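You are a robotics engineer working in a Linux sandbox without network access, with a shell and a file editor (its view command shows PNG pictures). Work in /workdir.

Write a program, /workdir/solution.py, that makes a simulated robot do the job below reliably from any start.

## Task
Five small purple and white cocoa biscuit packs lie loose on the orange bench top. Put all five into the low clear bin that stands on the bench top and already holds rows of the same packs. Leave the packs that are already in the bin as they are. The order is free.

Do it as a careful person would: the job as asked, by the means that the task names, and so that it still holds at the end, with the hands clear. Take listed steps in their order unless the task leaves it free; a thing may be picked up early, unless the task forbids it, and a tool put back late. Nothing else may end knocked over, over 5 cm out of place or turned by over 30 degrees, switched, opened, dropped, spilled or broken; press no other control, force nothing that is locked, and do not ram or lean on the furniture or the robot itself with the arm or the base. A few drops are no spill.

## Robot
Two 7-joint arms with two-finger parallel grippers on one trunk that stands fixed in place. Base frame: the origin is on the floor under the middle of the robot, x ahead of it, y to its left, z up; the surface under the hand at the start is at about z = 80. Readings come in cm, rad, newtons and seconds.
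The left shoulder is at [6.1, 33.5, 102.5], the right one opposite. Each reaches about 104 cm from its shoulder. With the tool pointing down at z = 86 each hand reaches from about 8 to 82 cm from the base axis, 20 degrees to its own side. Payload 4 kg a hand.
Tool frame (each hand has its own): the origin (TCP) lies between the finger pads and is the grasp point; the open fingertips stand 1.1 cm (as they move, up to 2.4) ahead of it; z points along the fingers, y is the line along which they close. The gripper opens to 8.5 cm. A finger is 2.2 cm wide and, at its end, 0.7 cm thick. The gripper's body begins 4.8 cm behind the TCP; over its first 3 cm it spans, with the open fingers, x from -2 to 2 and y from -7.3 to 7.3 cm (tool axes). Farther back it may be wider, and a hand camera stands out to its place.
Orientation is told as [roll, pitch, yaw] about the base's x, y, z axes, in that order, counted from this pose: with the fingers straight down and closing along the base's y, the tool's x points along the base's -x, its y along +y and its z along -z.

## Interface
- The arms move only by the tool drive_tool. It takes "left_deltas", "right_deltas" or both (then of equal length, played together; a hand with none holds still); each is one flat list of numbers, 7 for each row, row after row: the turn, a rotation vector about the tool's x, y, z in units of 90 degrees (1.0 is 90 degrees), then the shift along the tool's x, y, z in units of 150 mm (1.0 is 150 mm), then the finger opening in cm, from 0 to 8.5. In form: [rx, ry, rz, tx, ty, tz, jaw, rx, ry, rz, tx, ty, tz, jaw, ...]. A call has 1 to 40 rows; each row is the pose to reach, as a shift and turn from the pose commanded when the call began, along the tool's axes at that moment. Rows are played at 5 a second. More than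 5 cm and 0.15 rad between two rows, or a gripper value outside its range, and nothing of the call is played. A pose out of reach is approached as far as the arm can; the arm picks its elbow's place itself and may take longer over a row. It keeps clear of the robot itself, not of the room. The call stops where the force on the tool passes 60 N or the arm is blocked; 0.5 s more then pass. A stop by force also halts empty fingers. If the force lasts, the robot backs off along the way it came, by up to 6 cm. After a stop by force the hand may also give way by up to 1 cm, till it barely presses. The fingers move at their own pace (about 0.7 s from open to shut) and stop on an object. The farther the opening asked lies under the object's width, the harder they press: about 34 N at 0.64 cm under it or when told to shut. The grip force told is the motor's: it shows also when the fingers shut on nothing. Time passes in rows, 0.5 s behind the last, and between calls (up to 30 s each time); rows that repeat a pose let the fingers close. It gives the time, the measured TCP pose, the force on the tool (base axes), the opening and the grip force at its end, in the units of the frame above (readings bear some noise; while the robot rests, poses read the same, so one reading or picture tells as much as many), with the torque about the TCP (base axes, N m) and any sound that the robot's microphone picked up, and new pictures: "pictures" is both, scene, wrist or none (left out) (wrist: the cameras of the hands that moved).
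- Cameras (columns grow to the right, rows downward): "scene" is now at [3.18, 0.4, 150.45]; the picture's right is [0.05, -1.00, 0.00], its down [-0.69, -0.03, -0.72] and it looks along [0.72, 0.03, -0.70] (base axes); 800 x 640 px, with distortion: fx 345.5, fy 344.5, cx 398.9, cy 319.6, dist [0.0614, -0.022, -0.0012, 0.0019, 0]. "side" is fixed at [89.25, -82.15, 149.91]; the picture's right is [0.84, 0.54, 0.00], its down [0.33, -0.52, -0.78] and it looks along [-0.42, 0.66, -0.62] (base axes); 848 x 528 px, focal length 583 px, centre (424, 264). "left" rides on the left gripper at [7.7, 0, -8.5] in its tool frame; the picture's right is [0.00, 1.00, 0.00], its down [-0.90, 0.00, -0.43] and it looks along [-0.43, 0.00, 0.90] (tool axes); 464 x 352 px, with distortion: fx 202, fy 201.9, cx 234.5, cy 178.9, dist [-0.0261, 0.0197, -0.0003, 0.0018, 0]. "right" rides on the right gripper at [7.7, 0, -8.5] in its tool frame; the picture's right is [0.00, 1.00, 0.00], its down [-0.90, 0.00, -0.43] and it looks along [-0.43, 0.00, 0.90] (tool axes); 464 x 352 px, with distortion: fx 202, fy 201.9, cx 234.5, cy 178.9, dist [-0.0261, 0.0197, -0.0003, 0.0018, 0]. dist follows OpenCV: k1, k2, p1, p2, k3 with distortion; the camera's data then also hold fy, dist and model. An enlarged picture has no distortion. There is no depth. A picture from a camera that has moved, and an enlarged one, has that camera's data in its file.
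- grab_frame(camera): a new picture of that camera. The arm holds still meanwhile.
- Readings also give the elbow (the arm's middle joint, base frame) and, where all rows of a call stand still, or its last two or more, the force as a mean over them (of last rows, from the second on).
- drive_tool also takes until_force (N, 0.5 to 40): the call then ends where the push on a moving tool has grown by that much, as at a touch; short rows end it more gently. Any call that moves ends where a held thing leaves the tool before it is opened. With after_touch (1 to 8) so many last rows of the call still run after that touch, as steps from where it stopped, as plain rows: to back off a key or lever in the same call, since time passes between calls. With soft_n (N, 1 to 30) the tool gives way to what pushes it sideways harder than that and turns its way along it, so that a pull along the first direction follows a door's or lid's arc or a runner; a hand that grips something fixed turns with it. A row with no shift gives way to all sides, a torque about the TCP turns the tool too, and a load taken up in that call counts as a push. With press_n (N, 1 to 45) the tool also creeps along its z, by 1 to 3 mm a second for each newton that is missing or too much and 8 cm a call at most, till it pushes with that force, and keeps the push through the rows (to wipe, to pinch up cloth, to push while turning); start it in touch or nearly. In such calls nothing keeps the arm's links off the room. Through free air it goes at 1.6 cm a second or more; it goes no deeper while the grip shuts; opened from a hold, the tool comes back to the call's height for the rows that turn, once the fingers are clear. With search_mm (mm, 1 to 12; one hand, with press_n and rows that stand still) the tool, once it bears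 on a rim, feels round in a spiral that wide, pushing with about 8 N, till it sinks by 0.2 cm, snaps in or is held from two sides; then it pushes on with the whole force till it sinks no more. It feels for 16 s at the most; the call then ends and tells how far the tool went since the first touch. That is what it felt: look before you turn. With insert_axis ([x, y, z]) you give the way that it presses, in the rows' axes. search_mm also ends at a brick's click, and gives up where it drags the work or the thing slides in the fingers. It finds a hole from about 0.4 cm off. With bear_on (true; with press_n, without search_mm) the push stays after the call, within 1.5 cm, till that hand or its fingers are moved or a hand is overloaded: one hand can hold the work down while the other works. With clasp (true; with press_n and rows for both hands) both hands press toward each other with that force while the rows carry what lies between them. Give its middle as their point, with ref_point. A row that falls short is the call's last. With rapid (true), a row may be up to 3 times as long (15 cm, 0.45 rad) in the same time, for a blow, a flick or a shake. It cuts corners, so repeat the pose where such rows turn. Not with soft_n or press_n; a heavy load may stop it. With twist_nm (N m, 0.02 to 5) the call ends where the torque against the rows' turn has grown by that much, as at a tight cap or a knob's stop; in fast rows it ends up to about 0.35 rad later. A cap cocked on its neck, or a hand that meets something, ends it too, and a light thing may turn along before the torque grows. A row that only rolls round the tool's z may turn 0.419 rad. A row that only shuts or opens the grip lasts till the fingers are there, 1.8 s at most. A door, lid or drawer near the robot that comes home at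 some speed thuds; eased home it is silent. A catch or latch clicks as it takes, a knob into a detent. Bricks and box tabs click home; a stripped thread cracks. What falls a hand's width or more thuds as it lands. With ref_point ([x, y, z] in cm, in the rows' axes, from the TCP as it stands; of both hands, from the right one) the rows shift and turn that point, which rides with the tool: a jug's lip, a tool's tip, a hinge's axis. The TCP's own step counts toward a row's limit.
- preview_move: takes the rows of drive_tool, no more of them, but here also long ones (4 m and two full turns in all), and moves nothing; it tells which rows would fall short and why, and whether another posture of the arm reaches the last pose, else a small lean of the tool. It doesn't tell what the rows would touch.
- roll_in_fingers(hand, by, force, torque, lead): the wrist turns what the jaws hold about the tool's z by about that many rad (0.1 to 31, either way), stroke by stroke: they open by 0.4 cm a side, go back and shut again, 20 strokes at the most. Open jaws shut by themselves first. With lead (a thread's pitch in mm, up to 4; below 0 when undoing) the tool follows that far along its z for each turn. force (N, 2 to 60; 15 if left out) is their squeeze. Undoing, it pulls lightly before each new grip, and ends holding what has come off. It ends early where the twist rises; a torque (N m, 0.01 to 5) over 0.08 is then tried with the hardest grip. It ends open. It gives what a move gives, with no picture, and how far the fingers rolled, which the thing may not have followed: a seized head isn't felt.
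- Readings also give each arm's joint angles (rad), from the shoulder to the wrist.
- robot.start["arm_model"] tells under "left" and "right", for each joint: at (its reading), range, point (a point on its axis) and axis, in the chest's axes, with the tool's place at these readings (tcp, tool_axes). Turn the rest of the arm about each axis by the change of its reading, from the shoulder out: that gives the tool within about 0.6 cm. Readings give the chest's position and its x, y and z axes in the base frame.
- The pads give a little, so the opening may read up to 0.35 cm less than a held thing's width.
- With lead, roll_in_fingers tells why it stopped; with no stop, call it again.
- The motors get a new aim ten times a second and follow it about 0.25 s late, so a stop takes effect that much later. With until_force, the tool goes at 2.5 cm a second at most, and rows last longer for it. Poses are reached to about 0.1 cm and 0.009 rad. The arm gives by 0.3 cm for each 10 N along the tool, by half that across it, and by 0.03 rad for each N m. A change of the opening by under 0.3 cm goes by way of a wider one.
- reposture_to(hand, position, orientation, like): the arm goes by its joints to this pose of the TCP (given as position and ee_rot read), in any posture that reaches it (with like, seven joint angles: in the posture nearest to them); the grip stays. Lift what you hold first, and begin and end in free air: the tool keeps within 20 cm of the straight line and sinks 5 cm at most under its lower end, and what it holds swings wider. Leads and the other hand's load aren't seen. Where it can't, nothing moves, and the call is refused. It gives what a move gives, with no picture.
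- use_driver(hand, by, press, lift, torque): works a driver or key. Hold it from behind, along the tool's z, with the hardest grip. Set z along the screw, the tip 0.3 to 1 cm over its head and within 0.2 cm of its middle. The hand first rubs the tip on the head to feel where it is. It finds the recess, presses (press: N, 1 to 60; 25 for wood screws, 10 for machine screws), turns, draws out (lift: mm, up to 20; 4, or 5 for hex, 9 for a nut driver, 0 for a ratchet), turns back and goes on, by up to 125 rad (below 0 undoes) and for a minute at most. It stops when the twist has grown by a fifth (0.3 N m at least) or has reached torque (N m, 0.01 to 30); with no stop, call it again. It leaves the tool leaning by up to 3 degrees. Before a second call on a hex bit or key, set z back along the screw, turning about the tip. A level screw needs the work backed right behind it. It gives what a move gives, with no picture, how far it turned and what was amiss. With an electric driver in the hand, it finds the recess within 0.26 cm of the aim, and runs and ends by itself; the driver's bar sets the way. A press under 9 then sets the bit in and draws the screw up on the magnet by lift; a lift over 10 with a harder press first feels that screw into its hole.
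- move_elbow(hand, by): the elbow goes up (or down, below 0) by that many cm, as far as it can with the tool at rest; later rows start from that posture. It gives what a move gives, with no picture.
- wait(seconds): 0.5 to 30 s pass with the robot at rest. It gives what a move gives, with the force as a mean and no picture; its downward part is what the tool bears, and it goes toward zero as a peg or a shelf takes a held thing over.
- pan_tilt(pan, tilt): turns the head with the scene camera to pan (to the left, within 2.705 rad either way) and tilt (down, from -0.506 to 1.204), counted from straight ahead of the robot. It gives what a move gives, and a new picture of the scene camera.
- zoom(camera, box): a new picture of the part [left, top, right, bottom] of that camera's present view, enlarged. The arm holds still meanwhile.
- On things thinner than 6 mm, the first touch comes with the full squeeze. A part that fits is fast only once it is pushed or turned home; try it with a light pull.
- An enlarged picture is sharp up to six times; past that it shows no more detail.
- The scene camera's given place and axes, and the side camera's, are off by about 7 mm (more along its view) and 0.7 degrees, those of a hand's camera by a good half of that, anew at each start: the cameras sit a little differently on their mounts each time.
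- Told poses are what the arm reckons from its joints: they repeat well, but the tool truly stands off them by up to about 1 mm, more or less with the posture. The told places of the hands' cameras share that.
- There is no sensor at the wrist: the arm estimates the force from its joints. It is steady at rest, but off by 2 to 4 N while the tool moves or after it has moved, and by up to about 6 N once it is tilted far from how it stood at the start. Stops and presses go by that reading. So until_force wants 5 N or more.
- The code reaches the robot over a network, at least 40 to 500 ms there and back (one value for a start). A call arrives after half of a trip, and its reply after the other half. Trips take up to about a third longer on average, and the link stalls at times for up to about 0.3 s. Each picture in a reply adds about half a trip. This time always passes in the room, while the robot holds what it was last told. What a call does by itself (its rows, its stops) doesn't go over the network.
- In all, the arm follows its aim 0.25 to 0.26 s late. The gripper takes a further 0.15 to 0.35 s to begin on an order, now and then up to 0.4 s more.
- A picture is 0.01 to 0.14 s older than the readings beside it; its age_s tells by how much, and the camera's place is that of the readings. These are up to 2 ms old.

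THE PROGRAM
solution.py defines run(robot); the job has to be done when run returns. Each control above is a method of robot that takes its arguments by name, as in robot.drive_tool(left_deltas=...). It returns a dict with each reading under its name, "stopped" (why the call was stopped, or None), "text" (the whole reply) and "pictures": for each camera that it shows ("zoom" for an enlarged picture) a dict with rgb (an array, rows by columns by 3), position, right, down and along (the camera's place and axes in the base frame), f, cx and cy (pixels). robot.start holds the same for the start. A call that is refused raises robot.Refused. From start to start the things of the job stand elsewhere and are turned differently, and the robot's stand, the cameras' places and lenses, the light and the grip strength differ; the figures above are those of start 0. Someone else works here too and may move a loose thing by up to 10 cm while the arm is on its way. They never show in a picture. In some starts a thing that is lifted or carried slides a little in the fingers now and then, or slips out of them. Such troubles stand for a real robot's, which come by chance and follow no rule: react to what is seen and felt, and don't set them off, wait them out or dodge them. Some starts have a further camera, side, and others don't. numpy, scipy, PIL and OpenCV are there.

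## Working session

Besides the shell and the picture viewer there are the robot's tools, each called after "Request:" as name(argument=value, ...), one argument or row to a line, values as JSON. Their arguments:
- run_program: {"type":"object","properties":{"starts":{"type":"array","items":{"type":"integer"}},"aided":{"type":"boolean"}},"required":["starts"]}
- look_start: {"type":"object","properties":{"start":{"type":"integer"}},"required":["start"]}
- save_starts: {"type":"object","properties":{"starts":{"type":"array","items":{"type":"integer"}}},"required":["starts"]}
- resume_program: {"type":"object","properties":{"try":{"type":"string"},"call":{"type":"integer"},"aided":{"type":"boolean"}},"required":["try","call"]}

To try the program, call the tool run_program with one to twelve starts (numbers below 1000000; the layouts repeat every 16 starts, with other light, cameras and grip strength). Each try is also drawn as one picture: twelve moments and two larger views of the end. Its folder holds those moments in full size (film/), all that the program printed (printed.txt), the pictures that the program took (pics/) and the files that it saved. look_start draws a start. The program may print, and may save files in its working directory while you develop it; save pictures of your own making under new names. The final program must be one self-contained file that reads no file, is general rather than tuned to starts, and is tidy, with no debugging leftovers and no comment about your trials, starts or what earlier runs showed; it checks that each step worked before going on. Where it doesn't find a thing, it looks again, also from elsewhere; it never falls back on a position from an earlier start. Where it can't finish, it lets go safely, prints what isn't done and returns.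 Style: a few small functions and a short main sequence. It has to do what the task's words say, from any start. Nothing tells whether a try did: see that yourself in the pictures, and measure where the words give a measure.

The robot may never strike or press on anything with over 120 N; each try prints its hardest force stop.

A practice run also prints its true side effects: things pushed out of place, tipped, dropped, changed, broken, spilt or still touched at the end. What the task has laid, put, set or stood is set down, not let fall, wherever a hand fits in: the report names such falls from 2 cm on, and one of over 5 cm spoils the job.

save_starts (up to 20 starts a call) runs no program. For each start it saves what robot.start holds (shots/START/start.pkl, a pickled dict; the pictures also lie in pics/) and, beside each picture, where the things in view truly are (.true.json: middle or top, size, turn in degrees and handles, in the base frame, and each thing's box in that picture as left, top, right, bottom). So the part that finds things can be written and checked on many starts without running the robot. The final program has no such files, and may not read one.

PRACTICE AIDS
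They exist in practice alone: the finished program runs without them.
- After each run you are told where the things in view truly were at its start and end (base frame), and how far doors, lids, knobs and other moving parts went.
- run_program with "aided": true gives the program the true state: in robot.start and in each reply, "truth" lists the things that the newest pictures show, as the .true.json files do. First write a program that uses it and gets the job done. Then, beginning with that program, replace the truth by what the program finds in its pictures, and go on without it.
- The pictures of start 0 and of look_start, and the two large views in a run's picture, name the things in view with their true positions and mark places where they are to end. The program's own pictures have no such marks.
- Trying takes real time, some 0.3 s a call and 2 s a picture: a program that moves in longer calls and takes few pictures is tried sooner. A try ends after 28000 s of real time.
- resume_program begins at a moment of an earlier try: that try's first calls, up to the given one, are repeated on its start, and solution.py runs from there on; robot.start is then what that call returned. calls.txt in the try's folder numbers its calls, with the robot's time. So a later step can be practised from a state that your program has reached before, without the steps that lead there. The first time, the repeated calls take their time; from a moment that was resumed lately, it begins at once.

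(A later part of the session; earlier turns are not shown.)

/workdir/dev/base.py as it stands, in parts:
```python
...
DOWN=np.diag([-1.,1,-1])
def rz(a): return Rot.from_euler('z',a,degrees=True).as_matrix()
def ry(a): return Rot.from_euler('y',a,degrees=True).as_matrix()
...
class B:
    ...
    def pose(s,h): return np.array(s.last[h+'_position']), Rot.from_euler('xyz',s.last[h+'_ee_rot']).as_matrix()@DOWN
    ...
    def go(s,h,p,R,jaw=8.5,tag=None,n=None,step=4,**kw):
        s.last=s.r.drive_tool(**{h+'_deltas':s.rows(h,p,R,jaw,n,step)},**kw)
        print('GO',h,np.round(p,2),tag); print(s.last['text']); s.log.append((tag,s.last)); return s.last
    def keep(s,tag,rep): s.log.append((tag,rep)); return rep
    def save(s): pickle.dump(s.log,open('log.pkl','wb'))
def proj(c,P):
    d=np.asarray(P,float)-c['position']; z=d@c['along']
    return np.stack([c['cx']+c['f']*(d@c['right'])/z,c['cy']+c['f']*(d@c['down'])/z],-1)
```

View /workdir/runs/002_start0/film.png

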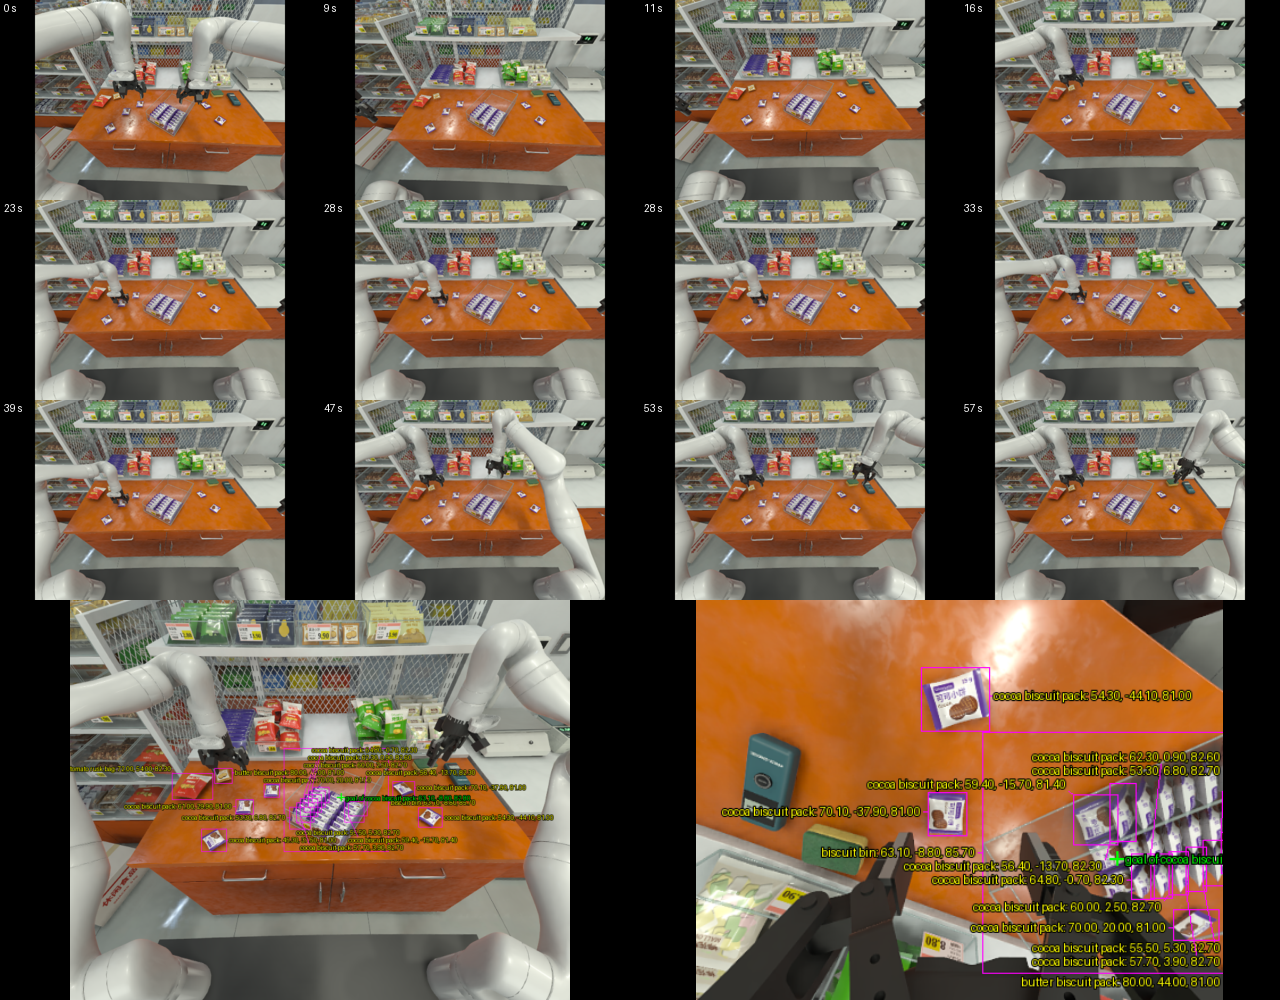

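```bash
cd /workdir; cat > dev/mont.py <<'E'
import sys,cv2,numpy as np
def mont(ims,cols,scale=1,labels=None):
    h=max(i.shape[0] for i in ims); w=max(i.shape[1] for i in ims)
    rows=-(-len(ims)//cols); o=np.zeros((rows*h,cols*w,3),np.uint8)
    for k,i in enumerate(ims):
        y,x=k//cols*h,k%cols*w; o[y:y+i.shape[0],x:x+i.shape[1]]=i if i.ndim==3 else i[...,None]
    o=cv2.resize(o,None,fx=scale,fy=scale,interpolation=cv2.INTER_AREA if scale<1 else cv2.INTER_CUBIC)
    if labels:
        for k,l in enumerate(labels): cv2.putText(o,str(l),(int(k%cols*w*scale)+3,int(k//cols*h*scale)+14),0,.45,(0,255,0),1)
    return o
if __name__=='__main__':
    cv2.imwrite(sys.argv[1],mont([cv2.imread(f) for f in sys.argv[4:]],int(sys.argv[2]),float(sys.argv[3]),[f.split('/')[-1] for f in sys.argv[4:]]))
E
cd runs/002_start0/pics; python3 ../../../dev/mont.py /workdir/v/a.png 3 1 008_left.png 010_left.png 011_zoom.png 012_left.png 021_left.png 030_right.png;  python3 ../../../dev/mont.py /workdir/v/b.png 2 .9 005_zoom.png 034_zoom.png 037_zoom.png 039_zoom.png
python3 -c "
import pickle
for t,r in pickle.load(open('../log.pkl','rb')):
    print(t,[x for x in r['truth'] if abs(x['centre'][1]-30)<2])
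"
```

```text
None [{'name': 'cocoa biscuit pack', 'centre': [61.0, 30.0, 81.0], 'size': [5.8, 7.6, 2.1], 'yaw': -90.0, 'tilt': 0, 'foot_top_z': [80.0, 82.1]}]
None [{'name': 'cocoa biscuit pack', 'centre': [61.0, 30.0, 81.0], 'size': [5.8, 7.6, 2.1], 'yaw': -90.0, 'tilt': 0, 'foot_top_z': [80.0, 82.1]}]
head [{'name': 'cocoa biscuit pack', 'centre': [61.0, 30.0, 81.0], 'size': [5.8, 7.6, 2.1], 'yaw': -90.0, 'tilt': 0, 'foot_top_z': [80.0, 82.1]}]
zbin [{'name': 'cocoa biscuit pack', 'centre': [61.0, 30.0, 81.0], 'size': [5.8, 7.6, 2.1], 'yaw': -90.0, 'tilt': 0, 'foot_top_z': [80.0, 82.1]}]
zl [{'name': 'cocoa biscuit pack', 'centre': [61.0, 30.0, 81.0], 'size': [5.8, 7.6, 2.1], 'yaw': -90.0, 'tilt': 0, 'foot_top_z': [80.0, 82.1]}]
zw [{'name': 'cocoa biscuit pack', 'centre': [61.0, 30.0, 81.0], 'size': [5.8, 7.6, 2.1], 'yaw': -90.0, 'tilt': 0, 'foot_top_z': [80.0, 82.1]}]
h100 [{'name': 'cocoa biscuit pack', 'centre': [61.0, 30.0, 81.0], 'size': [5.8, 7.6, 2.1], 'yaw': -90.0, 'tilt': 0, 'foot_top_z': [80.0, 82.1]}]
h90 [{'name': 'cocoa biscuit pack', 'centre': [61.0, 30.0, 81.0], 'size': [5.8, 7.6, 2.1], 'yaw': -90.0, 'tilt': 0, 'foot_top_z': [80.0, 82.1]}]
zh [{'name': 'cocoa biscuit pack', 'centre': [61.0, 30.0, 81.0], 'size': [5.8, 7.6, 2.1], 'yaw': -90.0, 'tilt': 0, 'foot_top_z': [80.0, 82.1]}]
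h82 [{'name': 'cocoa biscuit pack', 'centre': [61.0, 30.0, 81.0], 'size': [5.8, 7.6, 2.1], 'yaw': -90.0, 'tilt': 0, 'foot_top_z': [80.0, 82.1]}]
j6.6 [{'name': 'cocoa biscuit pack', 'centre': [61.0, 30.0, 81.0], 'size': [5.8, 7.6, 2.1], 'yaw': -90.0, 'tilt': 0, 'foot_top_z': [80.0, 82.1]}]
j6.2 [{'name': 'cocoa biscuit pack', 'centre': [61.0, 30.0, 81.0], 'size': [5.8, 7.6, 2.1], 'yaw': -90.0, 'tilt': 0, 'foot_top_z': [80.0, 82.1]}]
j5.8 [{'name': 'cocoa biscuit pack', 'centre': [61.0, 30.0, 81.0], 'corners': [[64.8, 27.2, 81.1], [64.8, 32.9, 81.1], [57.2, 32.9, 81.0], [57.2, 27.2, 81.1]], 'top_z': 81.9}]
j5.4 [{'name': 'cocoa biscuit pack', 'centre': [61.0, 30.0, 81.0], 'corners': [[64.8, 27.2, 81.1], [64.8, 32.9, 81.0], [57.2, 32.9, 81.0], [57.2, 27.2, 81.1]], 'top_z': 81.9}]
j5.0 [{'name': 'cocoa biscuit pack', 'centre': [61.0, 30.0, 81.0], 'corners': [[64.8, 27.2, 81.1], [64.8, 32.9, 81.0], [57.3, 32.9, 81.0], [57.3, 27.1, 81.1]], 'top_z': 82.0}]
j4.5 [{'name': 'cocoa biscuit pack', 'centre': [61.0, 30.0, 81.0], 'corners': [[64.7, 27.2, 81.1], [64.6, 33.0, 81.1], [57.4, 32.8, 81.0], [57.5, 27.1, 81.1]], 'top_z': 82.2}]
lift [{'name': 'cocoa biscuit pack', 'centre': [61.0, 30.0, 84.3], 'corners': [[64.7, 27.1, 84.2], [64.6, 32.9, 84.5], [57.3, 32.8, 84.3], [57.4, 27.0, 84.3]], 'top_z': 85.5}]
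down [{'name': 'cocoa biscuit pack', 'centre': [61.0, 29.9, 81.0], 'corners': [[64.7, 27.1, 81.0], [64.6, 32.9, 81.0], [57.3, 32.8, 80.9], [57.4, 27.0, 80.8]], 'top_z': 82.1}]
open [{'name': 'cocoa biscuit pack', 'centre': [61.0, 29.9, 81.0], 'corners': [[64.8, 27.1, 81.1], [64.7, 32.8, 81.1], [57.2, 32.7, 81.0], [57.3, 27.0, 81.1]], 'top_z': 82.0}]
up [{'name': 'cocoa biscuit pack', 'centre': [61.0, 29.9, 81.0], 'corners': [[64.8, 27.1, 81.1], [64.7, 32.8, 81.1], [57.2, 32.7, 81.0], [57.3, 27.0, 81.1]], 'top_z': 82.0}]
bin [{'name': 'cocoa biscuit pack', 'centre': [61.0, 29.9, 81.0], 'corners': [[64.8, 27.1, 81.1], [64.7, 32.8, 81.1], [57.2, 32.7, 81.0], [57.3, 27.0, 81.1]], 'top_z': 82.0}]
None [{'name': 'cocoa biscuit pack', 'centre': [61.0, 29.9, 81.0], 'corners': [[64.8, 27.1, 81.1], [64.7, 32.8, 81.1], [57.2, 32.7, 81.0], [57.3, 27.0, 81.1]], 'top_z': 82.0}]
g [{'name': 'cocoa biscuit pack', 'centre': [61.0, 29.9, 81.0], 'corners': [[64.8, 27.1, 81.1], [64.7, 32.8, 81.1], [57.2, 32.7, 81.0], [57.3, 27.0, 81.1]], 'top_z': 82.0}]
zg [{'name': 'cocoa biscuit pack', 'centre': [61.0, 29.9, 81.0], 'corners': [[64.8, 27.1, 81.1], [64.7, 32.8, 81.1], [57.2, 32.7, 81.0], [57.3, 27.0, 81.1]], 'top_z': 82.0}]
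g [{'name': 'cocoa biscuit pack', 'centre': [61.0, 29.9, 81.0], 'corners': [[64.8, 27.1, 81.1], [64.7, 32.8, 81.1], [57.2, 32.7, 81.0], [57.3, 27.0, 81.1]], 'top_z': 82.0}]
zg [{'name': 'cocoa biscuit pack', 'centre': [61.0, 29.9, 81.0], 'corners': [[64.8, 27.1, 81.1], [64.7, 32.8, 81.1], [57.2, 32.7, 81.0], [57.3, 27.0, 81.1]], 'top_z': 82.0}]
g [{'name': 'cocoa biscuit pack', 'centre': [61.0, 29.9, 81.0], 'corners': [[64.8, 27.1, 81.1], [64.7, 32.8, 81.1], [57.2, 32.7, 81.0], [57.3, 27.0, 81.1]], 'top_z': 82.0}]
zg [{'name': 'cocoa biscuit pack', 'centre': [61.0, 29.9, 81.0], 'corners': [[64.8, 27.1, 81.1], [64.7, 32.8, 81.1], [57.2, 32.7, 81.0], [57.3, 27.0, 81.1]], 'top_z': 82.0}]
```

View /workdir/v/a.png

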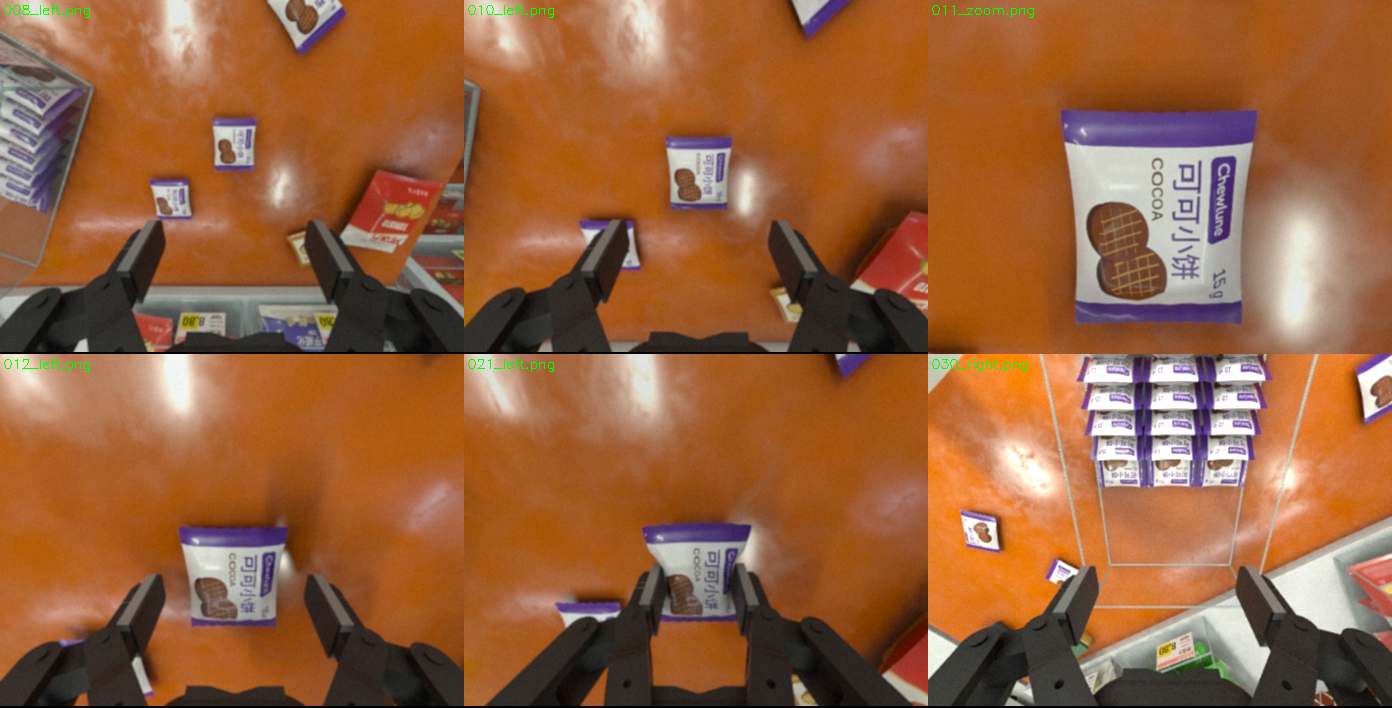

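View /workdir/v/b.png

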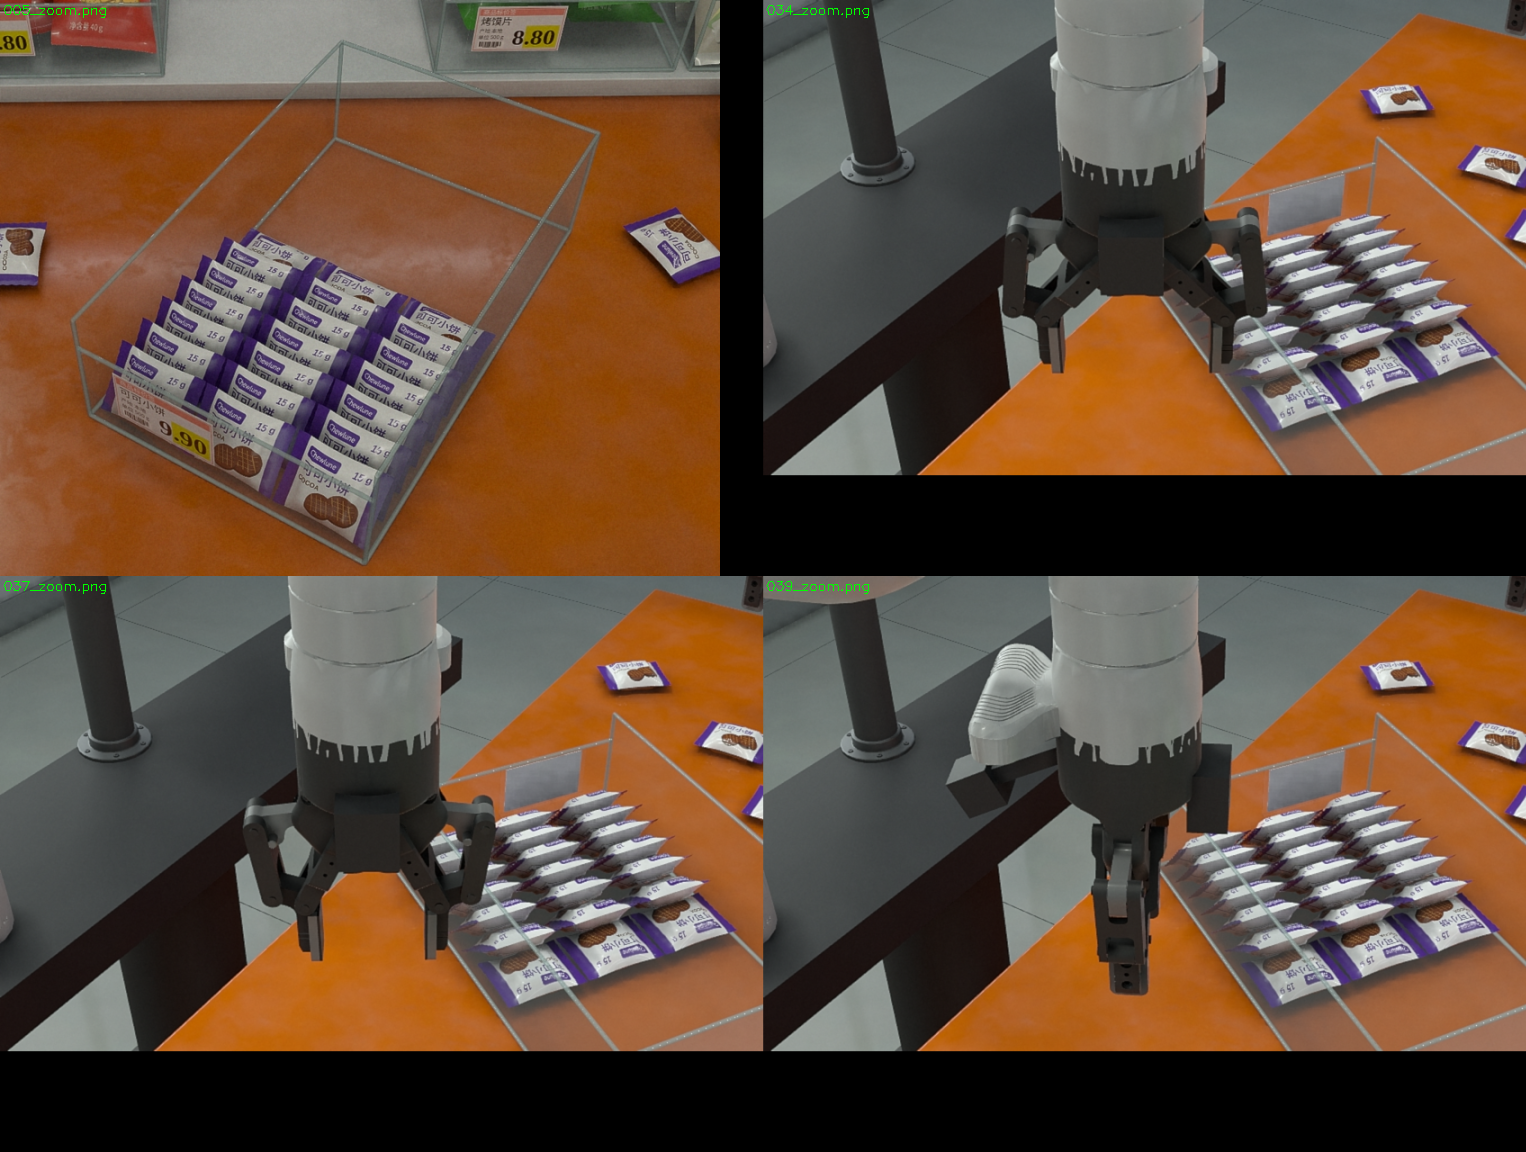

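```bash
cd /workdir; cat dev/base.py > solution.py; cat >> solution.py <<'E'
def run(robot):
    b=B(robot)
    b.go('left',[35,45,105],rz(120)@DOWN)
    sd=robot.start['pictures']['side']
    P=np.array([55,-38,100.])
    v=sd['position']-(P+[0,0,8]); v/=np.linalg.norm(v)
    z=np.array([0,0,-1.]); z-=v*(z@v); z/=np.linalg.norm(z)
    def shot(tag):
        p,R=b.pose('right'); u,w=proj(sd,p-8*R[:,2])
        r=robot.zoom(camera='side',box=[int(u-170),max(0,int(w-106)),int(u+170),int(w+106)]); r['pose']=(p,R); b.keep(tag,r)
    R=np.stack([v,np.cross(z,v),z],1)
    b.go('right',P,rz(-120)@DOWN)
    for j in (8.5,7.2,5.8,3.8,0):
        b.go('right',P,R,jaw=j); shot('gx%.1f'%j)
    R=np.stack([np.cross(v,z),v,z],1)
    b.go('right',P,R,jaw=5.8); shot('gy')
    # end to end grip
    R=rz(43-180)@DOWN
    b.go('right',[54.3,-44.1,92],R,tag='e_hover',pictures='wrist')
    b.go('right',[54.3,-44.1,82.2],R,tag='e_down',step=1.5,pictures='wrist')
    for j in (7,6.5,6,5.5,5,4.5):
        b.go('right',[54.3,-44.1,82.3],R,jaw=j,tag='e%.1f'%j,n=2)
    b.go('right',[54.3,-44.1,88],R,jaw=4.5,tag='e_lift',pictures='wrist'); shot('e_side')
    b.go('right',[54.3,-44.1,82.6],R,jaw=4.5,step=1.5)
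    b.go('right',[54.3,-44.1,82.6],R,jaw=8,n=3)
    b.go('right',[54.3,-44.1,95],R,tag='e_up',pictures='wrist')
    # tilted grip
    R=ry(-30)@rz(180)@DOWN
    b.go('left',[69.4,20,92],R,tag='t_hover',pictures='wrist')
    b.go('left',[69.4,20,82.6],R,jaw=7.3,step=1.5,tag='t_down')
    b.go('left',[69.4,20,82.6],R,jaw=4.0,tag='t_grip',n=3)
    b.go('left',[69.4,20,90],R,jaw=4.0,tag='t_lift',pictures='wrist')
    u,w=proj(sd,[70,20,90]); b.keep('t_side',robot.zoom(camera='side',box=[int(u-80),int(w-50),int(u+80),int(w+50)]))
    b.go('left',[69.4,20,82.8],R,jaw=4.0,step=1.5)
    b.go('left',[69.4,20,82.8],R,jaw=6.0,n=3)
    b.go('left',[69.4,20,95],R,jaw=6.0,tag='t_up',pictures='wrist')
    # squeeze curve
    R=rz(180)@DOWN
    b.go('left',[61,30,92],R)
    b.go('left',[61,30,82.5],R,step=1.5)
    for j in (4.5,4.1,3.7,3.3,2.8,2.0,0):
        b.go('left',[61,30,82.5],R,jaw=j,tag='j%.1f'%j,n=3)
    b.go('left',[61,30,82.5],R,jaw=0,tag='hard',pictures='wrist')
    b.go('left',[61,30,82.5],R,jaw=7,n=4)
    b.go('left',[61,30,92],R,tag='hard_up',pictures='wrist')
    b.save()
E
```

```text
(no output)
```

Request:
run_program(
  starts=[0],
  aided=true,
)

```text
start 0: the program ran to its end; ended at 81 s after 47 calls; force stops 0; side effects: none; picture: runs/003_start0/film.png
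truly, at the start (base frame, cm): cocoa biscuit pack middle [70.1, -37.9, 81.0], turned -66.0 degrees; biscuit bin middle [63.1, -8.8, 85.7], turned -123.0 degrees; cocoa biscuit pack middle [70.0, 20.0, 81.0], turned -90.0 degrees; cocoa biscuit pack middle [61.0, 30.0, 81.0], turned -90.0 degrees; cocoa biscuit pack middle [45.3, 37.5, 81.0], turned -49.0 degrees; cocoa biscuit pack middle [54.3, -44.1, 81.0], turned 43.0 degrees; cocoa biscuit pack middle [47.1, -7.7, 82.7], turned 147.0 degrees; cocoa biscuit pack middle [49.3, -9.1, 82.7], turned 147.0 degrees; cocoa biscuit pack middle [44.8, -6.2, 82.7], turned 147.0 degrees; cocoa biscuit pack middle [51.6, -10.6, 82.7], turned 147.0 degrees; cocoa biscuit pack middle [53.9, -12.1, 82.6], turned 147.0 degrees; cocoa biscuit pack middle [56.4, -13.7, 82.3], turned 147.0 degrees; cocoa biscuit pack middle [51.3, -1.2, 82.7], turned 147.0 degrees; cocoa biscuit pack middle [53.5, -2.7, 82.7], turned 147.0 degrees; cocoa biscuit pack middle [49.1, 0.3, 82.7], turned 147.0 degrees; cocoa biscuit pack middle [55.8, -4.1, 82.7], turned 147.0 degrees
truly, at the end (base frame, cm): cocoa biscuit pack middle [70.1, -37.9, 81.0], turned -66.0 degrees; biscuit bin middle [63.1, -8.8, 85.7], turned -123.0 degrees; cocoa biscuit pack middle [70.1, 19.9, 81.0]; cocoa biscuit pack middle [61.0, 29.6, 81.2]; cocoa biscuit pack middle [45.3, 37.5, 81.0], turned -49.0 degrees; cocoa biscuit pack middle [54.4, -44.1, 80.9]; butter biscuit pack middle [80.0, 44.0, 81.0], turned -65.0 degrees; cocoa biscuit pack middle [53.3, 6.8, 82.7], turned 147.0 degrees; cocoa biscuit pack middle [55.5, 5.3, 82.7], turned 147.0 degrees; cocoa biscuit pack middle [57.7, 3.9, 82.7], turned 147.0 degrees; left bench drawer middle [57.0, 28.0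, 64.5], slid to 0.0 (shut 0.0, open 38.0); tomato rusk bag middle [72.0, 54.0, 82.3], turned -102.0 degrees; cocoa biscuit pack middle [60.0, 2.5, 82.7], turned 147.0 degrees; cocoa biscuit pack middle [62.3, 0.9, 82.6], turned 147.0 degrees; right bench drawer middle [57.0, -40.0, 64.5], slid to 0.0 (shut 0.0, open 38.0); cocoa biscuit pack middle [59.4, -15.7, 81.4], turned 147.0 degrees
truly, parts that move: right bench drawer slides from 0 (shut) to 380 (open) mm: 0 at the start, 0 to 0 on the way, 0 at the end; scan key slides from 0 (shut) to 2 (open) mm: -0 at the start, -0 to -0 on the way, -0 at the end; left bench drawer slides from 0 (shut) to 380 (open) mm: 0 at the start, 0 to 0 on the way, 0 at the end
]]
head pan, tilt: [0.045, 0.77]
GO left [61.  30.  82.5] hard
clock: 74.8
left_position: [61.11, 30.0, 82.67]
left_ee_rot: [0.0, 0.0, 3.142]
left_wrist_force: [0.1, 0.2, 8.9]
left_ft_torque: [0.12, 0.1, 0.07]
left_width: 0.8
left_finger_force: 20.9
left_joint angles: [0.113, 0.787, 0.108, 1.419, -0.094, 0.941, 0.019]
left_elbow: [35.71, 30.21, 132.19]
right_position: [54.2, -44.18, 94.93]
right_ee_rot: [0.004, 0.002, -2.391]
right_wrist_force: [0.5, 3.2, -2.5]
right_ft_torque: [-0.47, -0.02, -0.14]
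right_width: 8.51
right_finger_force: 0.0
right_joint angles: [-0.227, 0.518, 0.005, 1.484, -0.002, 1.136, 0.981]
right_elbow: [26.19, -38.2, 139.02]
left joints allow a turn about the tool's z of: [3.84, -3.665]
chest position: [-0.03, 0.0, 102.49]
chest axes: [[1.0, 0.0, 0.0002], [0.0, 1.0, 0.0001], [-0.0002, -0.0001, 1.0]]
head pan, tilt: [0.045, 0.77]
GO left [61.  30.  82.5] None
clock: 78.8
left_position: [60.83, 30.03, 81.94]
left_ee_rot: [0.007, 0.0, 3.14]
left_wrist_force: [0.8, 0.3, 1.0]
left_ft_torque: [0.02, 0.04, 0.1]
left_width: 7.04
left_finger_force: 0.1
left_joint angles: [0.106, 0.791, 0.101, 1.436, -0.099, 0.918, 0.028]
left_elbow: [35.91, 30.4, 131.99]
right_position: [54.21, -44.18, 94.93]
right_ee_rot: [0.004, 0.0, -2.391]
right_wrist_force: [0.4, 2.5, 1.2]
right_ft_torque: [-0.43, -0.12, -0.07]
right_width: 8.51
right_finger_force: 0.1
right_joint angles: [-0.227, 0.518, 0.005, 1.484, -0.002, 1.138, 0.981]
right_elbow: [26.19, -38.2, 139.02]
left joints allow a turn about the tool's z of: [3.84, -3.665]
chest position: [-0.01, 0.01, 102.49]
chest axes: [[1.0, 0.0, 0.0], [0.0, 1.0, 0.0], [0.0, 0.0, 1.0]]
head pan, tilt: [0.045, 0.77]
GO left [61 30 92] hard_up
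clock: 80.2
left_position: [60.98, 30.0, 92.07]
left_ee_rot: [-0.002, 0.002, 3.14]
left_wrist_force: [0.3, -0.1, -0.5]
left_ft_torque: [-0.02, 0.04, 0.01]
left_width: 8.51
left_finger_force: 0.1
left_joint angles: [0.119, 0.668, 0.115, 1.311, -0.075, 1.164, 0.005]
left_elbow: [31.99, 30.49, 135.4]
right_position: [54.22, -44.17, 94.92]
right_ee_rot: [0.004, 0.0, -2.391]
right_wrist_force: [-1.1, 1.1, 0.6]
right_ft_torque: [-0.29, -0.28, -0.17]
right_width: 8.51
right_finger_force: 0.2
right_joint angles: [-0.227, 0.518, 0.005, 1.484, -0.002, 1.136, 0.981]
right_elbow: [26.19, -38.2, 139.02]
left joints allow a turn about the tool's z of: [3.665, -3.665]
chest position: [-0.01, 0.01, 102.49]
chest axes: [[1.0, 0.0, 0.0], [0.0, 1.0, 0.0], [0.0, 0.0, 1.0]]
head pan, tilt: [0.045, 0.77]
```

```bash
cd /workdir; cat > dev/g.py <<'E'
import pickle,cv2,numpy as np,sys
sys.path.insert(0,'dev')
from base import *; from mont import mont
L=pickle.load(open('runs/003_start0/log.pkl','rb'))
ims=[];w=[];wl=[]
for t,r in L:
    if t and t[0]=='g':
        p,R=r['pose']; c=r['pictures']['zoom']; S=22
        a,z=np.meshgrid(np.arange(-11*S,12*S)/S,np.arange(-19*S,4*S)/S)
        ax=R[:,1] if t[1]=='x' else R[:,0]
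        uv=proj(c,p+a[...,None]*ax+z[...,None]*R[:,2]).astype(np.float32)
        im=cv2.remap(c['rgb'][...,::-1],uv[...,0],uv[...,1],1); im=(255*(im/255.)**.6).astype(np.uint8)
        o=im.copy()
        for k in range(-10,12,2): cv2.line(o,((k+11)*S,0),((k+11)*S,999),(0,255,255) if k else (0,0,255)); cv2.putText(im,str(k),((k+11)*S,23*S-3),0,.4,(255,0,0))
        for k in range(-18,4,2): cv2.line(o,(0,(k+19)*S),(999,(k+19)*S),(0,255,255) if k else (0,0,255)); cv2.putText(im,str(k),(0,(k+19)*S),0,.4,(255,0,0))
        ims.append(cv2.addWeighted(im,.7,o,.3,0))
    elif t:
        h='right' if t[0]=='e' else 'left'
        if h+'_width' in r: print(t,r[h+'_position'],r[h+'_width'],r[h+'_finger_force'],r[h+'_wrist_force'],r['stopped'],[(x['centre'],x['top_z']) for x in r['truth'] if 'corners' in x],[l for l in r['text'].split('\n') if 'sound' in l or 'hear' in l or 'reach' in l])
        for c in r.get('pictures',{}).values(): w.append(cv2.resize(c['rgb'][...,::-1],(464,352))); wl.append(t)
cv2.imwrite('v/a.png',mont(ims,3)); cv2.imwrite('v/b.png',mont(w,4,.8,wl))
E
python3 dev/g.py
```

```text
e_hover [54.19, -43.98, 91.93] 8.51 0.0 [1.0, 0.3, -0.3] None [([85.0, -52.0, 81.6], 83.2)] []
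e_down [54.34, -44.17, 82.24] 8.51 0.1 [-0.6, 1.5, 1.0] None [([85.0, -52.0, 81.6], 83.2)] []
e7.0 [54.32, -44.09, 82.35] 7.04 0.1 [0.0, 1.3, -1.1] None [([54.3, -44.1, 81.0], 82.0)] []
e6.5 [54.24, -44.09, 82.22] 6.24 0.2 [0.2, 0.7, -1.2] None [([54.2, -43.9, 81.0], 82.2)] []
e6.0 [54.33, -44.07, 82.31] 5.95 0.4 [-1.3, 1.5, 0.1] None [([54.3, -44.0, 81.0], 82.2)] []
e5.5 [54.29, -44.19, 82.32] 5.36 0.0 [-1.3, 1.5, -0.8] None [([54.3, -44.1, 81.0], 82.2)] []
e5.0 [54.27, -44.06, 82.3] 4.88 1.3 [-1.6, -0.6, -0.8] None [([54.3, -44.0, 81.0], 82.3)] []
e4.5 [54.3, -44.06, 82.32] 4.32 0.7 [-1.2, 0.5, -0.4] None [([54.3, -44.0, 81.0], 82.5)] []
e_lift [54.31, -44.13, 87.95] 4.32 0.8 [0.0, 1.5, -1.3] None [([54.3, -44.1, 86.6], 88.0)] []
e_up [54.28, -44.14, 94.99] 8.51 0.0 [0.2, 0.6, 0.2] None [([54.4, -44.1, 80.9], 82.1)] []
t_hover [69.56, 20.08, 92.22] 8.51 0.0 [0.5, -0.3, -2.2] None [([54.4, -44.1, 80.9], 82.1)] []
t_down [69.39, 19.97, 82.57] 7.33 0.1 [1.1, -1.6, -2.0] None [([54.4, -44.1, 80.9], 82.1)] []
t_grip [69.38, 19.98, 82.59] 4.03 0.7 [0.9, -1.3, -1.5] None [([70.1, 20.0, 81.0], 82.2), ([54.4, -44.1, 80.9], 82.1)] []
t_lift [69.41, 19.99, 90.01] 4.03 0.6 [-0.5, -0.2, -1.1] None [([70.1, 20.0, 88.2], 89.5), ([54.4, -44.1, 80.9], 82.1)] []
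t_up [69.34, 19.95, 95.07] 6.05 0.1 [0.8, -1.3, -2.5] None [([70.1, 19.9, 81.0], 82.1), ([54.4, -44.1, 80.9], 82.1)] []
j4.5 [61.0, 30.01, 82.56] 4.56 0.5 [0.4, 0.0, 0.6] None [([70.1, 19.9, 81.0], 82.1), ([61.0, 30.0, 81.0], 82.1), ([54.4, -44.1, 80.9], 82.1)] []
j4.1 [61.01, 29.91, 82.54] 3.97 0.6 [1.0, 0.7, 0.3] None [([70.1, 19.9, 81.0], 82.1), ([61.0, 29.9, 81.1], 82.3), ([54.4, -44.1, 80.9], 82.1)] []
j3.7 [60.91, 30.06, 82.53] 3.6 1.3 [0.6, 0.1, -0.1] None [([70.1, 19.9, 81.0], 82.1), ([60.9, 30.0, 81.1], 82.4), ([54.4, -44.1, 80.9], 82.1)] []
j3.3 [61.04, 29.98, 82.46] 3.23 1.4 [-1.0, -0.5, 0.1] None [([70.1, 19.9, 81.0], 82.1), ([61.0, 30.0, 81.1], 82.6), ([54.4, -44.1, 80.9], 82.1)] []
j2.8 [61.06, 30.01, 82.53] 2.75 1.0 [-1.4, 0.7, 0.6] None [([70.1, 19.9, 81.0], 82.1), ([61.0, 30.0, 81.2], 82.9), ([54.4, -44.1, 80.9], 82.1)] []
j2.0 [61.0, 29.99, 82.48] 1.84 3.5 [-0.2, -0.4, 1.4] None [([70.1, 19.9, 81.0], 82.1), ([61.0, 30.0, 81.3], 83.3), ([54.4, -44.1, 80.9], 82.1)] []
j0.0 [61.03, 29.98, 82.84] 0.77 20.1 [0.0, 0.7, 5.1] None [([70.1, 19.9, 81.0], 82.1), ([61.0, 29.9, 81.5], 83.9), ([54.4, -44.1, 80.9], 82.1)] []
hard [61.11, 30.0, 82.67] 0.8 20.9 [0.1, 0.2, 8.9] None [([70.1, 19.9, 81.0], 82.1), ([61.0, 30.0, 81.4], 83.7), ([54.4, -44.1, 80.9], 82.1)] []
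hard_up [60.98, 30.0, 92.07] 8.51 0.1 [0.3, -0.1, -0.5] None [([70.1, 19.9, 81.0], 82.1), ([61.0, 29.6, 81.2], 82.7), ([54.4, -44.1, 80.9], 82.1)] []
```

View /workdir/v/a.png

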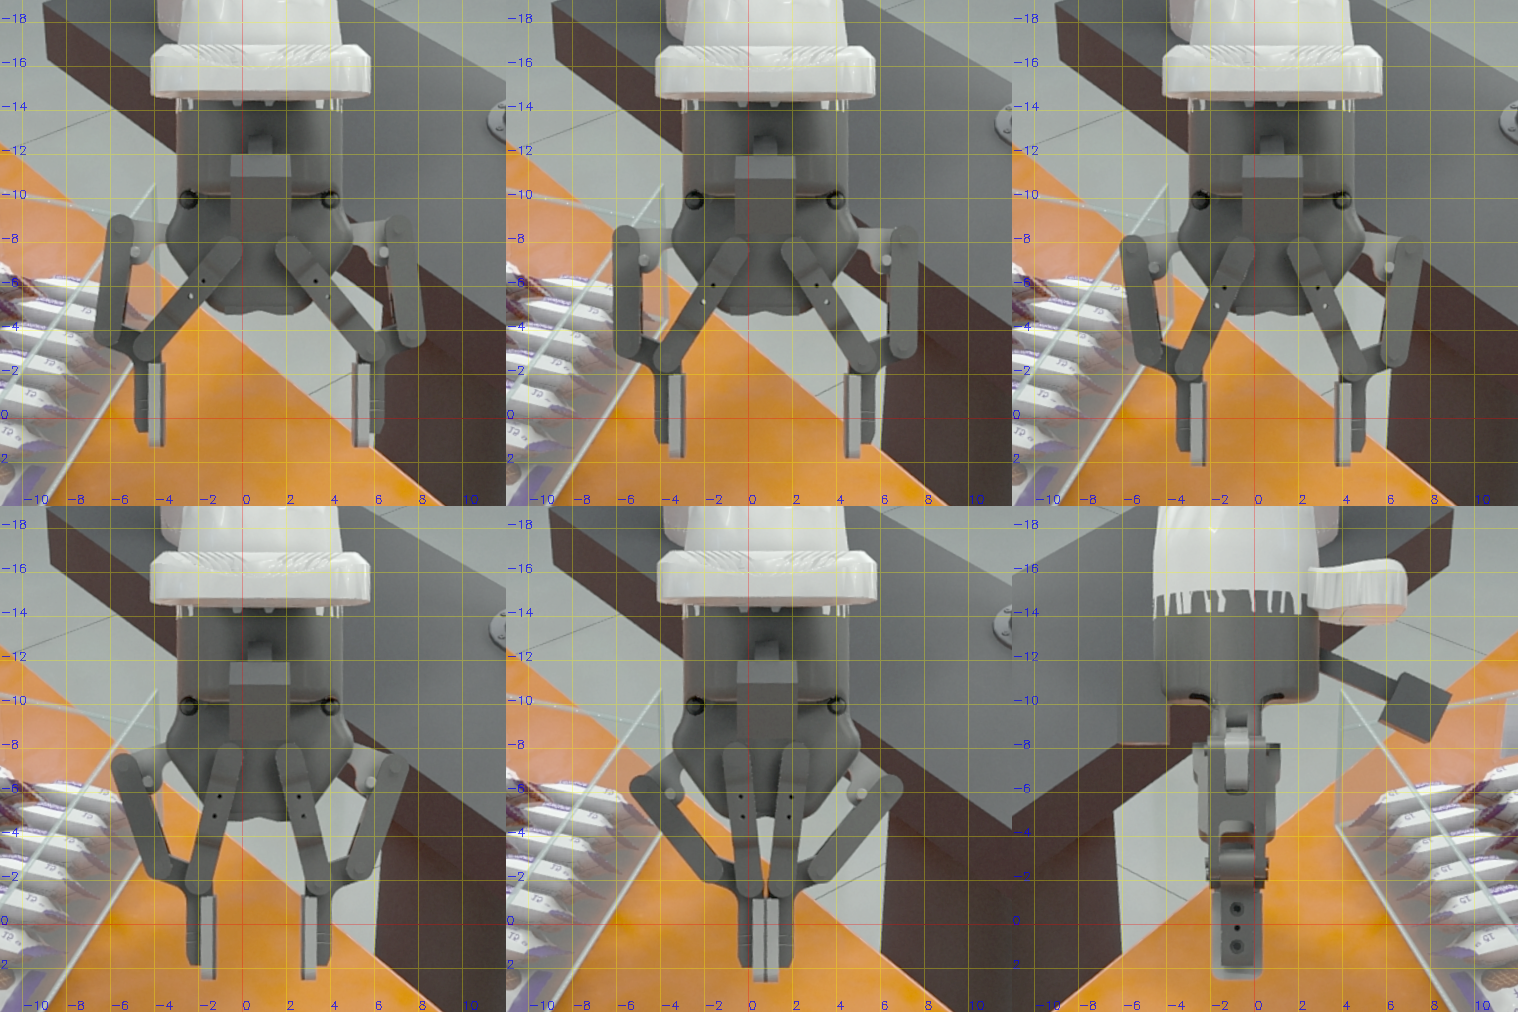

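View /workdir/v/b.png

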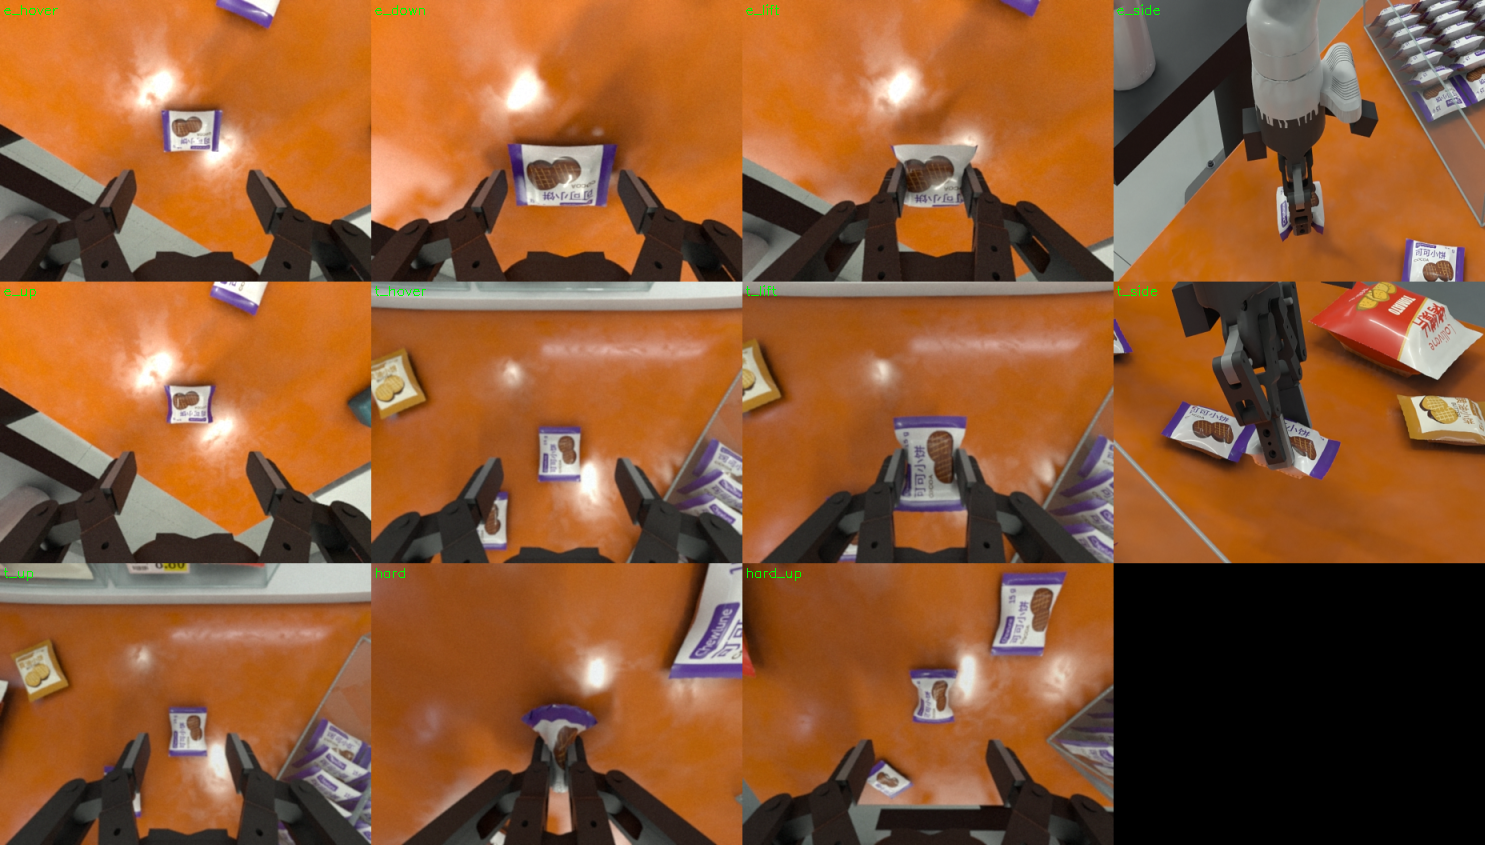

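```bash
cd /workdir; cat > dev/binshape.py <<'E'
import pickle,cv2,numpy as np,sys
sys.path.insert(0,'dev')
from base import *; from mont import mont
from scipy.optimize import least_squares
L=dict(pickle.load(open('runs/002_start0/log.pkl','rb')))
c=L['zbin']['pictures']['zoom']
px=np.array([(343,41),(599,132),(336,139),(570,232),(73,320),(77,347),(92,414),(365,563)])/.9
def pts(q):
    W,Lh=12.0,19.35
    P=np.array([(-W,Lh,q[3]),(W,Lh,q[3]),(-W,Lh,.2),(W,Lh,.2),(-W,-Lh,q[4]),(-W,-Lh,q[5]),(-W,-Lh,.2),(W,-Lh,.2)])
    return P@rz(q[2]).T+[q[0],q[1],80+q[6]]
r=least_squares(lambda q:(proj(c,pts(q))-px).ravel(),[63.1,-8.8,-123,11.4,8,5.5,0]); print(r.x.round(2),r.fun.round(1))
ims=[]
for n in range(8):
    for h in ('left','right'):
        ims.append(cv2.imread(f'shots/{n}/pics/000_{h}.png'))
cv2.imwrite('v/a.png',mont(ims,4,.85))
for n in range(16):
    s=pickle.load(open(f'shots/{n}/start.pkl','rb'))
    p=s['pictures']; print(n,[(round(p[k]['f']),p[k]['cx'],p[k]['cy'],p[k]['rgb'].shape[:2]) for k in ('scene','left','right')],p['left']['dist'],(p['left']['position']-s['left_position']).round(2),p['left']['along'].round(3),p['scene']['position'])
E
python3 dev/binshape.py
```

```text
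[  63.06   -7.83 -122.04   11.58   11.49    8.52   -0.65] [-0.4 -0.8  0.6  1.  -0.5 -0.5 -0.3 -0.5  0.5 -0.1  1.6 -0.3 -0.9  0.5
 -0.8  0.5]
0 [(346, 398.9, 319.6, (640, 800)), (202, 234.5, 178.9, (352, 464)), (202, 234.5, 178.9, (352, 464))] [-0.0261  0.0197 -0.0003  0.0018  0.    ] [-7.65  0.03  8.39] [ 0.432 -0.001 -0.902] [  3.18   0.4  150.45]
1 [(400, 398.9, 319.6, (640, 800)), (202, 234.5, 178.9, (352, 464)), (202, 234.5, 178.9, (352, 464))] [-0.0261  0.0197 -0.0003  0.0018  0.    ] [-7.67 -0.02  8.43] [ 0.43  -0.002 -0.903] [  2.42  -0.31 149.3 ]
2 [(324, 398.9, 319.6, (640, 800)), (202, 234.5, 178.9, (352, 464)), (202, 234.5, 178.9, (352, 464))] [-0.0261  0.0197 -0.0003  0.0018  0.    ] [-7.66  0.06  8.37] [ 0.43  -0.001 -0.903] [1.7300e+00 1.1000e-01 1.4849e+02]
3 [(350, 398.9, 319.6, (640, 800)), (202, 234.5, 178.9, (352, 464)), (202, 234.5, 178.9, (352, 464))] [-0.0261  0.0197 -0.0003  0.0018  0.    ] [-7.65  0.05  8.42] [ 0.43  -0.002 -0.903] [  2.57  -1.15 149.6 ]
4 [(402, 398.9, 319.6, (640, 800)), (202, 234.5, 178.9, (352, 464)), (202, 234.5, 178.9, (352, 464))] [-0.0261  0.0197 -0.0003  0.0018  0.    ] [-7.67  0.02  8.41] [ 0.431 -0.    -0.902] [  2.74  -1.62 149.98]
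5 [(318, 398.9, 319.6, (640, 800)), (202, 234.5, 178.9, (352, 464)), (202, 234.5, 178.9, (352, 464))] [-0.0261  0.0197 -0.0003  0.0018  0.    ] [-7.65  0.    8.36] [ 0.431 -0.001 -0.902] [  3.12  -0.82 150.4 ]
6 [(334, 398.9, 319.6, (640, 800)), (202, 234.5, 178.9, (352, 464)), (202, 234.5, 178.9, (352, 464))] [-0.0261  0.0197 -0.0003  0.0018  0.    ] [-7.74  0.    8.4 ] [ 0.429 -0.    -0.903] [  3.06  -0.52 150.26]
7 [(321, 398.9, 319.6, (640, 800)), (202, 234.5, 178.9, (352, 464)), (202, 234.5, 178.9, (352, 464))] [-0.0261  0.0197 -0.0003  0.0018  0.    ] [-7.65  0.03  8.4 ] [ 0.43   0.    -0.903] [  1.92   0.39 148.71]
8 [(322, 398.9, 319.6, (640, 800)), (202, 234.5, 178.9, (352, 464)), (202, 234.5, 178.9, (352, 464))] [-0.0261  0.0197 -0.0003  0.0018  0.    ] [-7.63 -0.02  8.38] [ 0.431  0.002 -0.902] [  2.81   1.08 149.94]
9 [(342, 398.9, 319.6, (640, 800)), (202, 234.5, 178.9, (352, 464)), (202, 234.5, 178.9, (352, 464))] [-0.0261  0.0197 -0.0003  0.0018  0.    ] [-7.66  0.01  8.41] [ 0.429  0.001 -0.903] [  2.95  -0.62 150.09]
10 [(333, 398.9, 319.6, (640, 800)), (202, 234.5, 178.9, (352, 464)), (202, 234.5, 178.9, (352, 464))] [-0.0261  0.0197 -0.0003  0.0018  0.    ] [-7.68  0.04  8.4 ] [ 0.429 -0.002 -0.903] [  2.41   1.2  149.39]
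11 [(314, 398.9, 319.6, (640, 800)), (202, 234.5, 178.9, (352, 464)), (202, 234.5, 178.9, (352, 464))] [-0.0261  0.0197 -0.0003  0.0018  0.    ] [-7.74  0.01  8.41] [ 0.431  0.001 -0.902] [  3.19   1.1  150.56]
12 [(308, 398.9, 319.6, (640, 800)), (202, 234.5, 178.9, (352, 464)), (202, 234.5, 178.9, (352, 464))] [-0.0261  0.0197 -0.0003  0.0018  0.    ] [-7.72  0.05  8.4 ] [ 0.431 -0.001 -0.902] [  1.76  -1.49 148.68]
13 [(351, 398.9, 319.6, (640, 800)), (202, 234.5, 178.9, (352, 464)), (202, 234.5, 178.9, (352, 464))] [-0.0261  0.0197 -0.0003  0.0018  0.    ] [-7.68  0.    8.41] [ 0.43  -0.001 -0.903] [  2.89  -0.27 149.97]
14 [(324, 398.9, 319.6, (640, 800)), (202, 234.5, 178.9, (352, 464)), (202, 234.5, 178.9, (352, 464))] [-0.0261  0.0197 -0.0003  0.0018  0.    ] [-7.71  0.02  8.36] [ 0.432  0.002 -0.902] [  2.13  -0.18 148.94]
15 [(392, 398.9, 319.6, (640, 800)), (202, 234.5, 178.9, (352, 464)), (202, 234.5, 178.9, (352, 464))] [-0.0261  0.0197 -0.0003  0.0018  0.    ] [-7.66 -0.04  8.41] [ 0.43   0.002 -0.903] [  2.88  -0.88 150.02]
```

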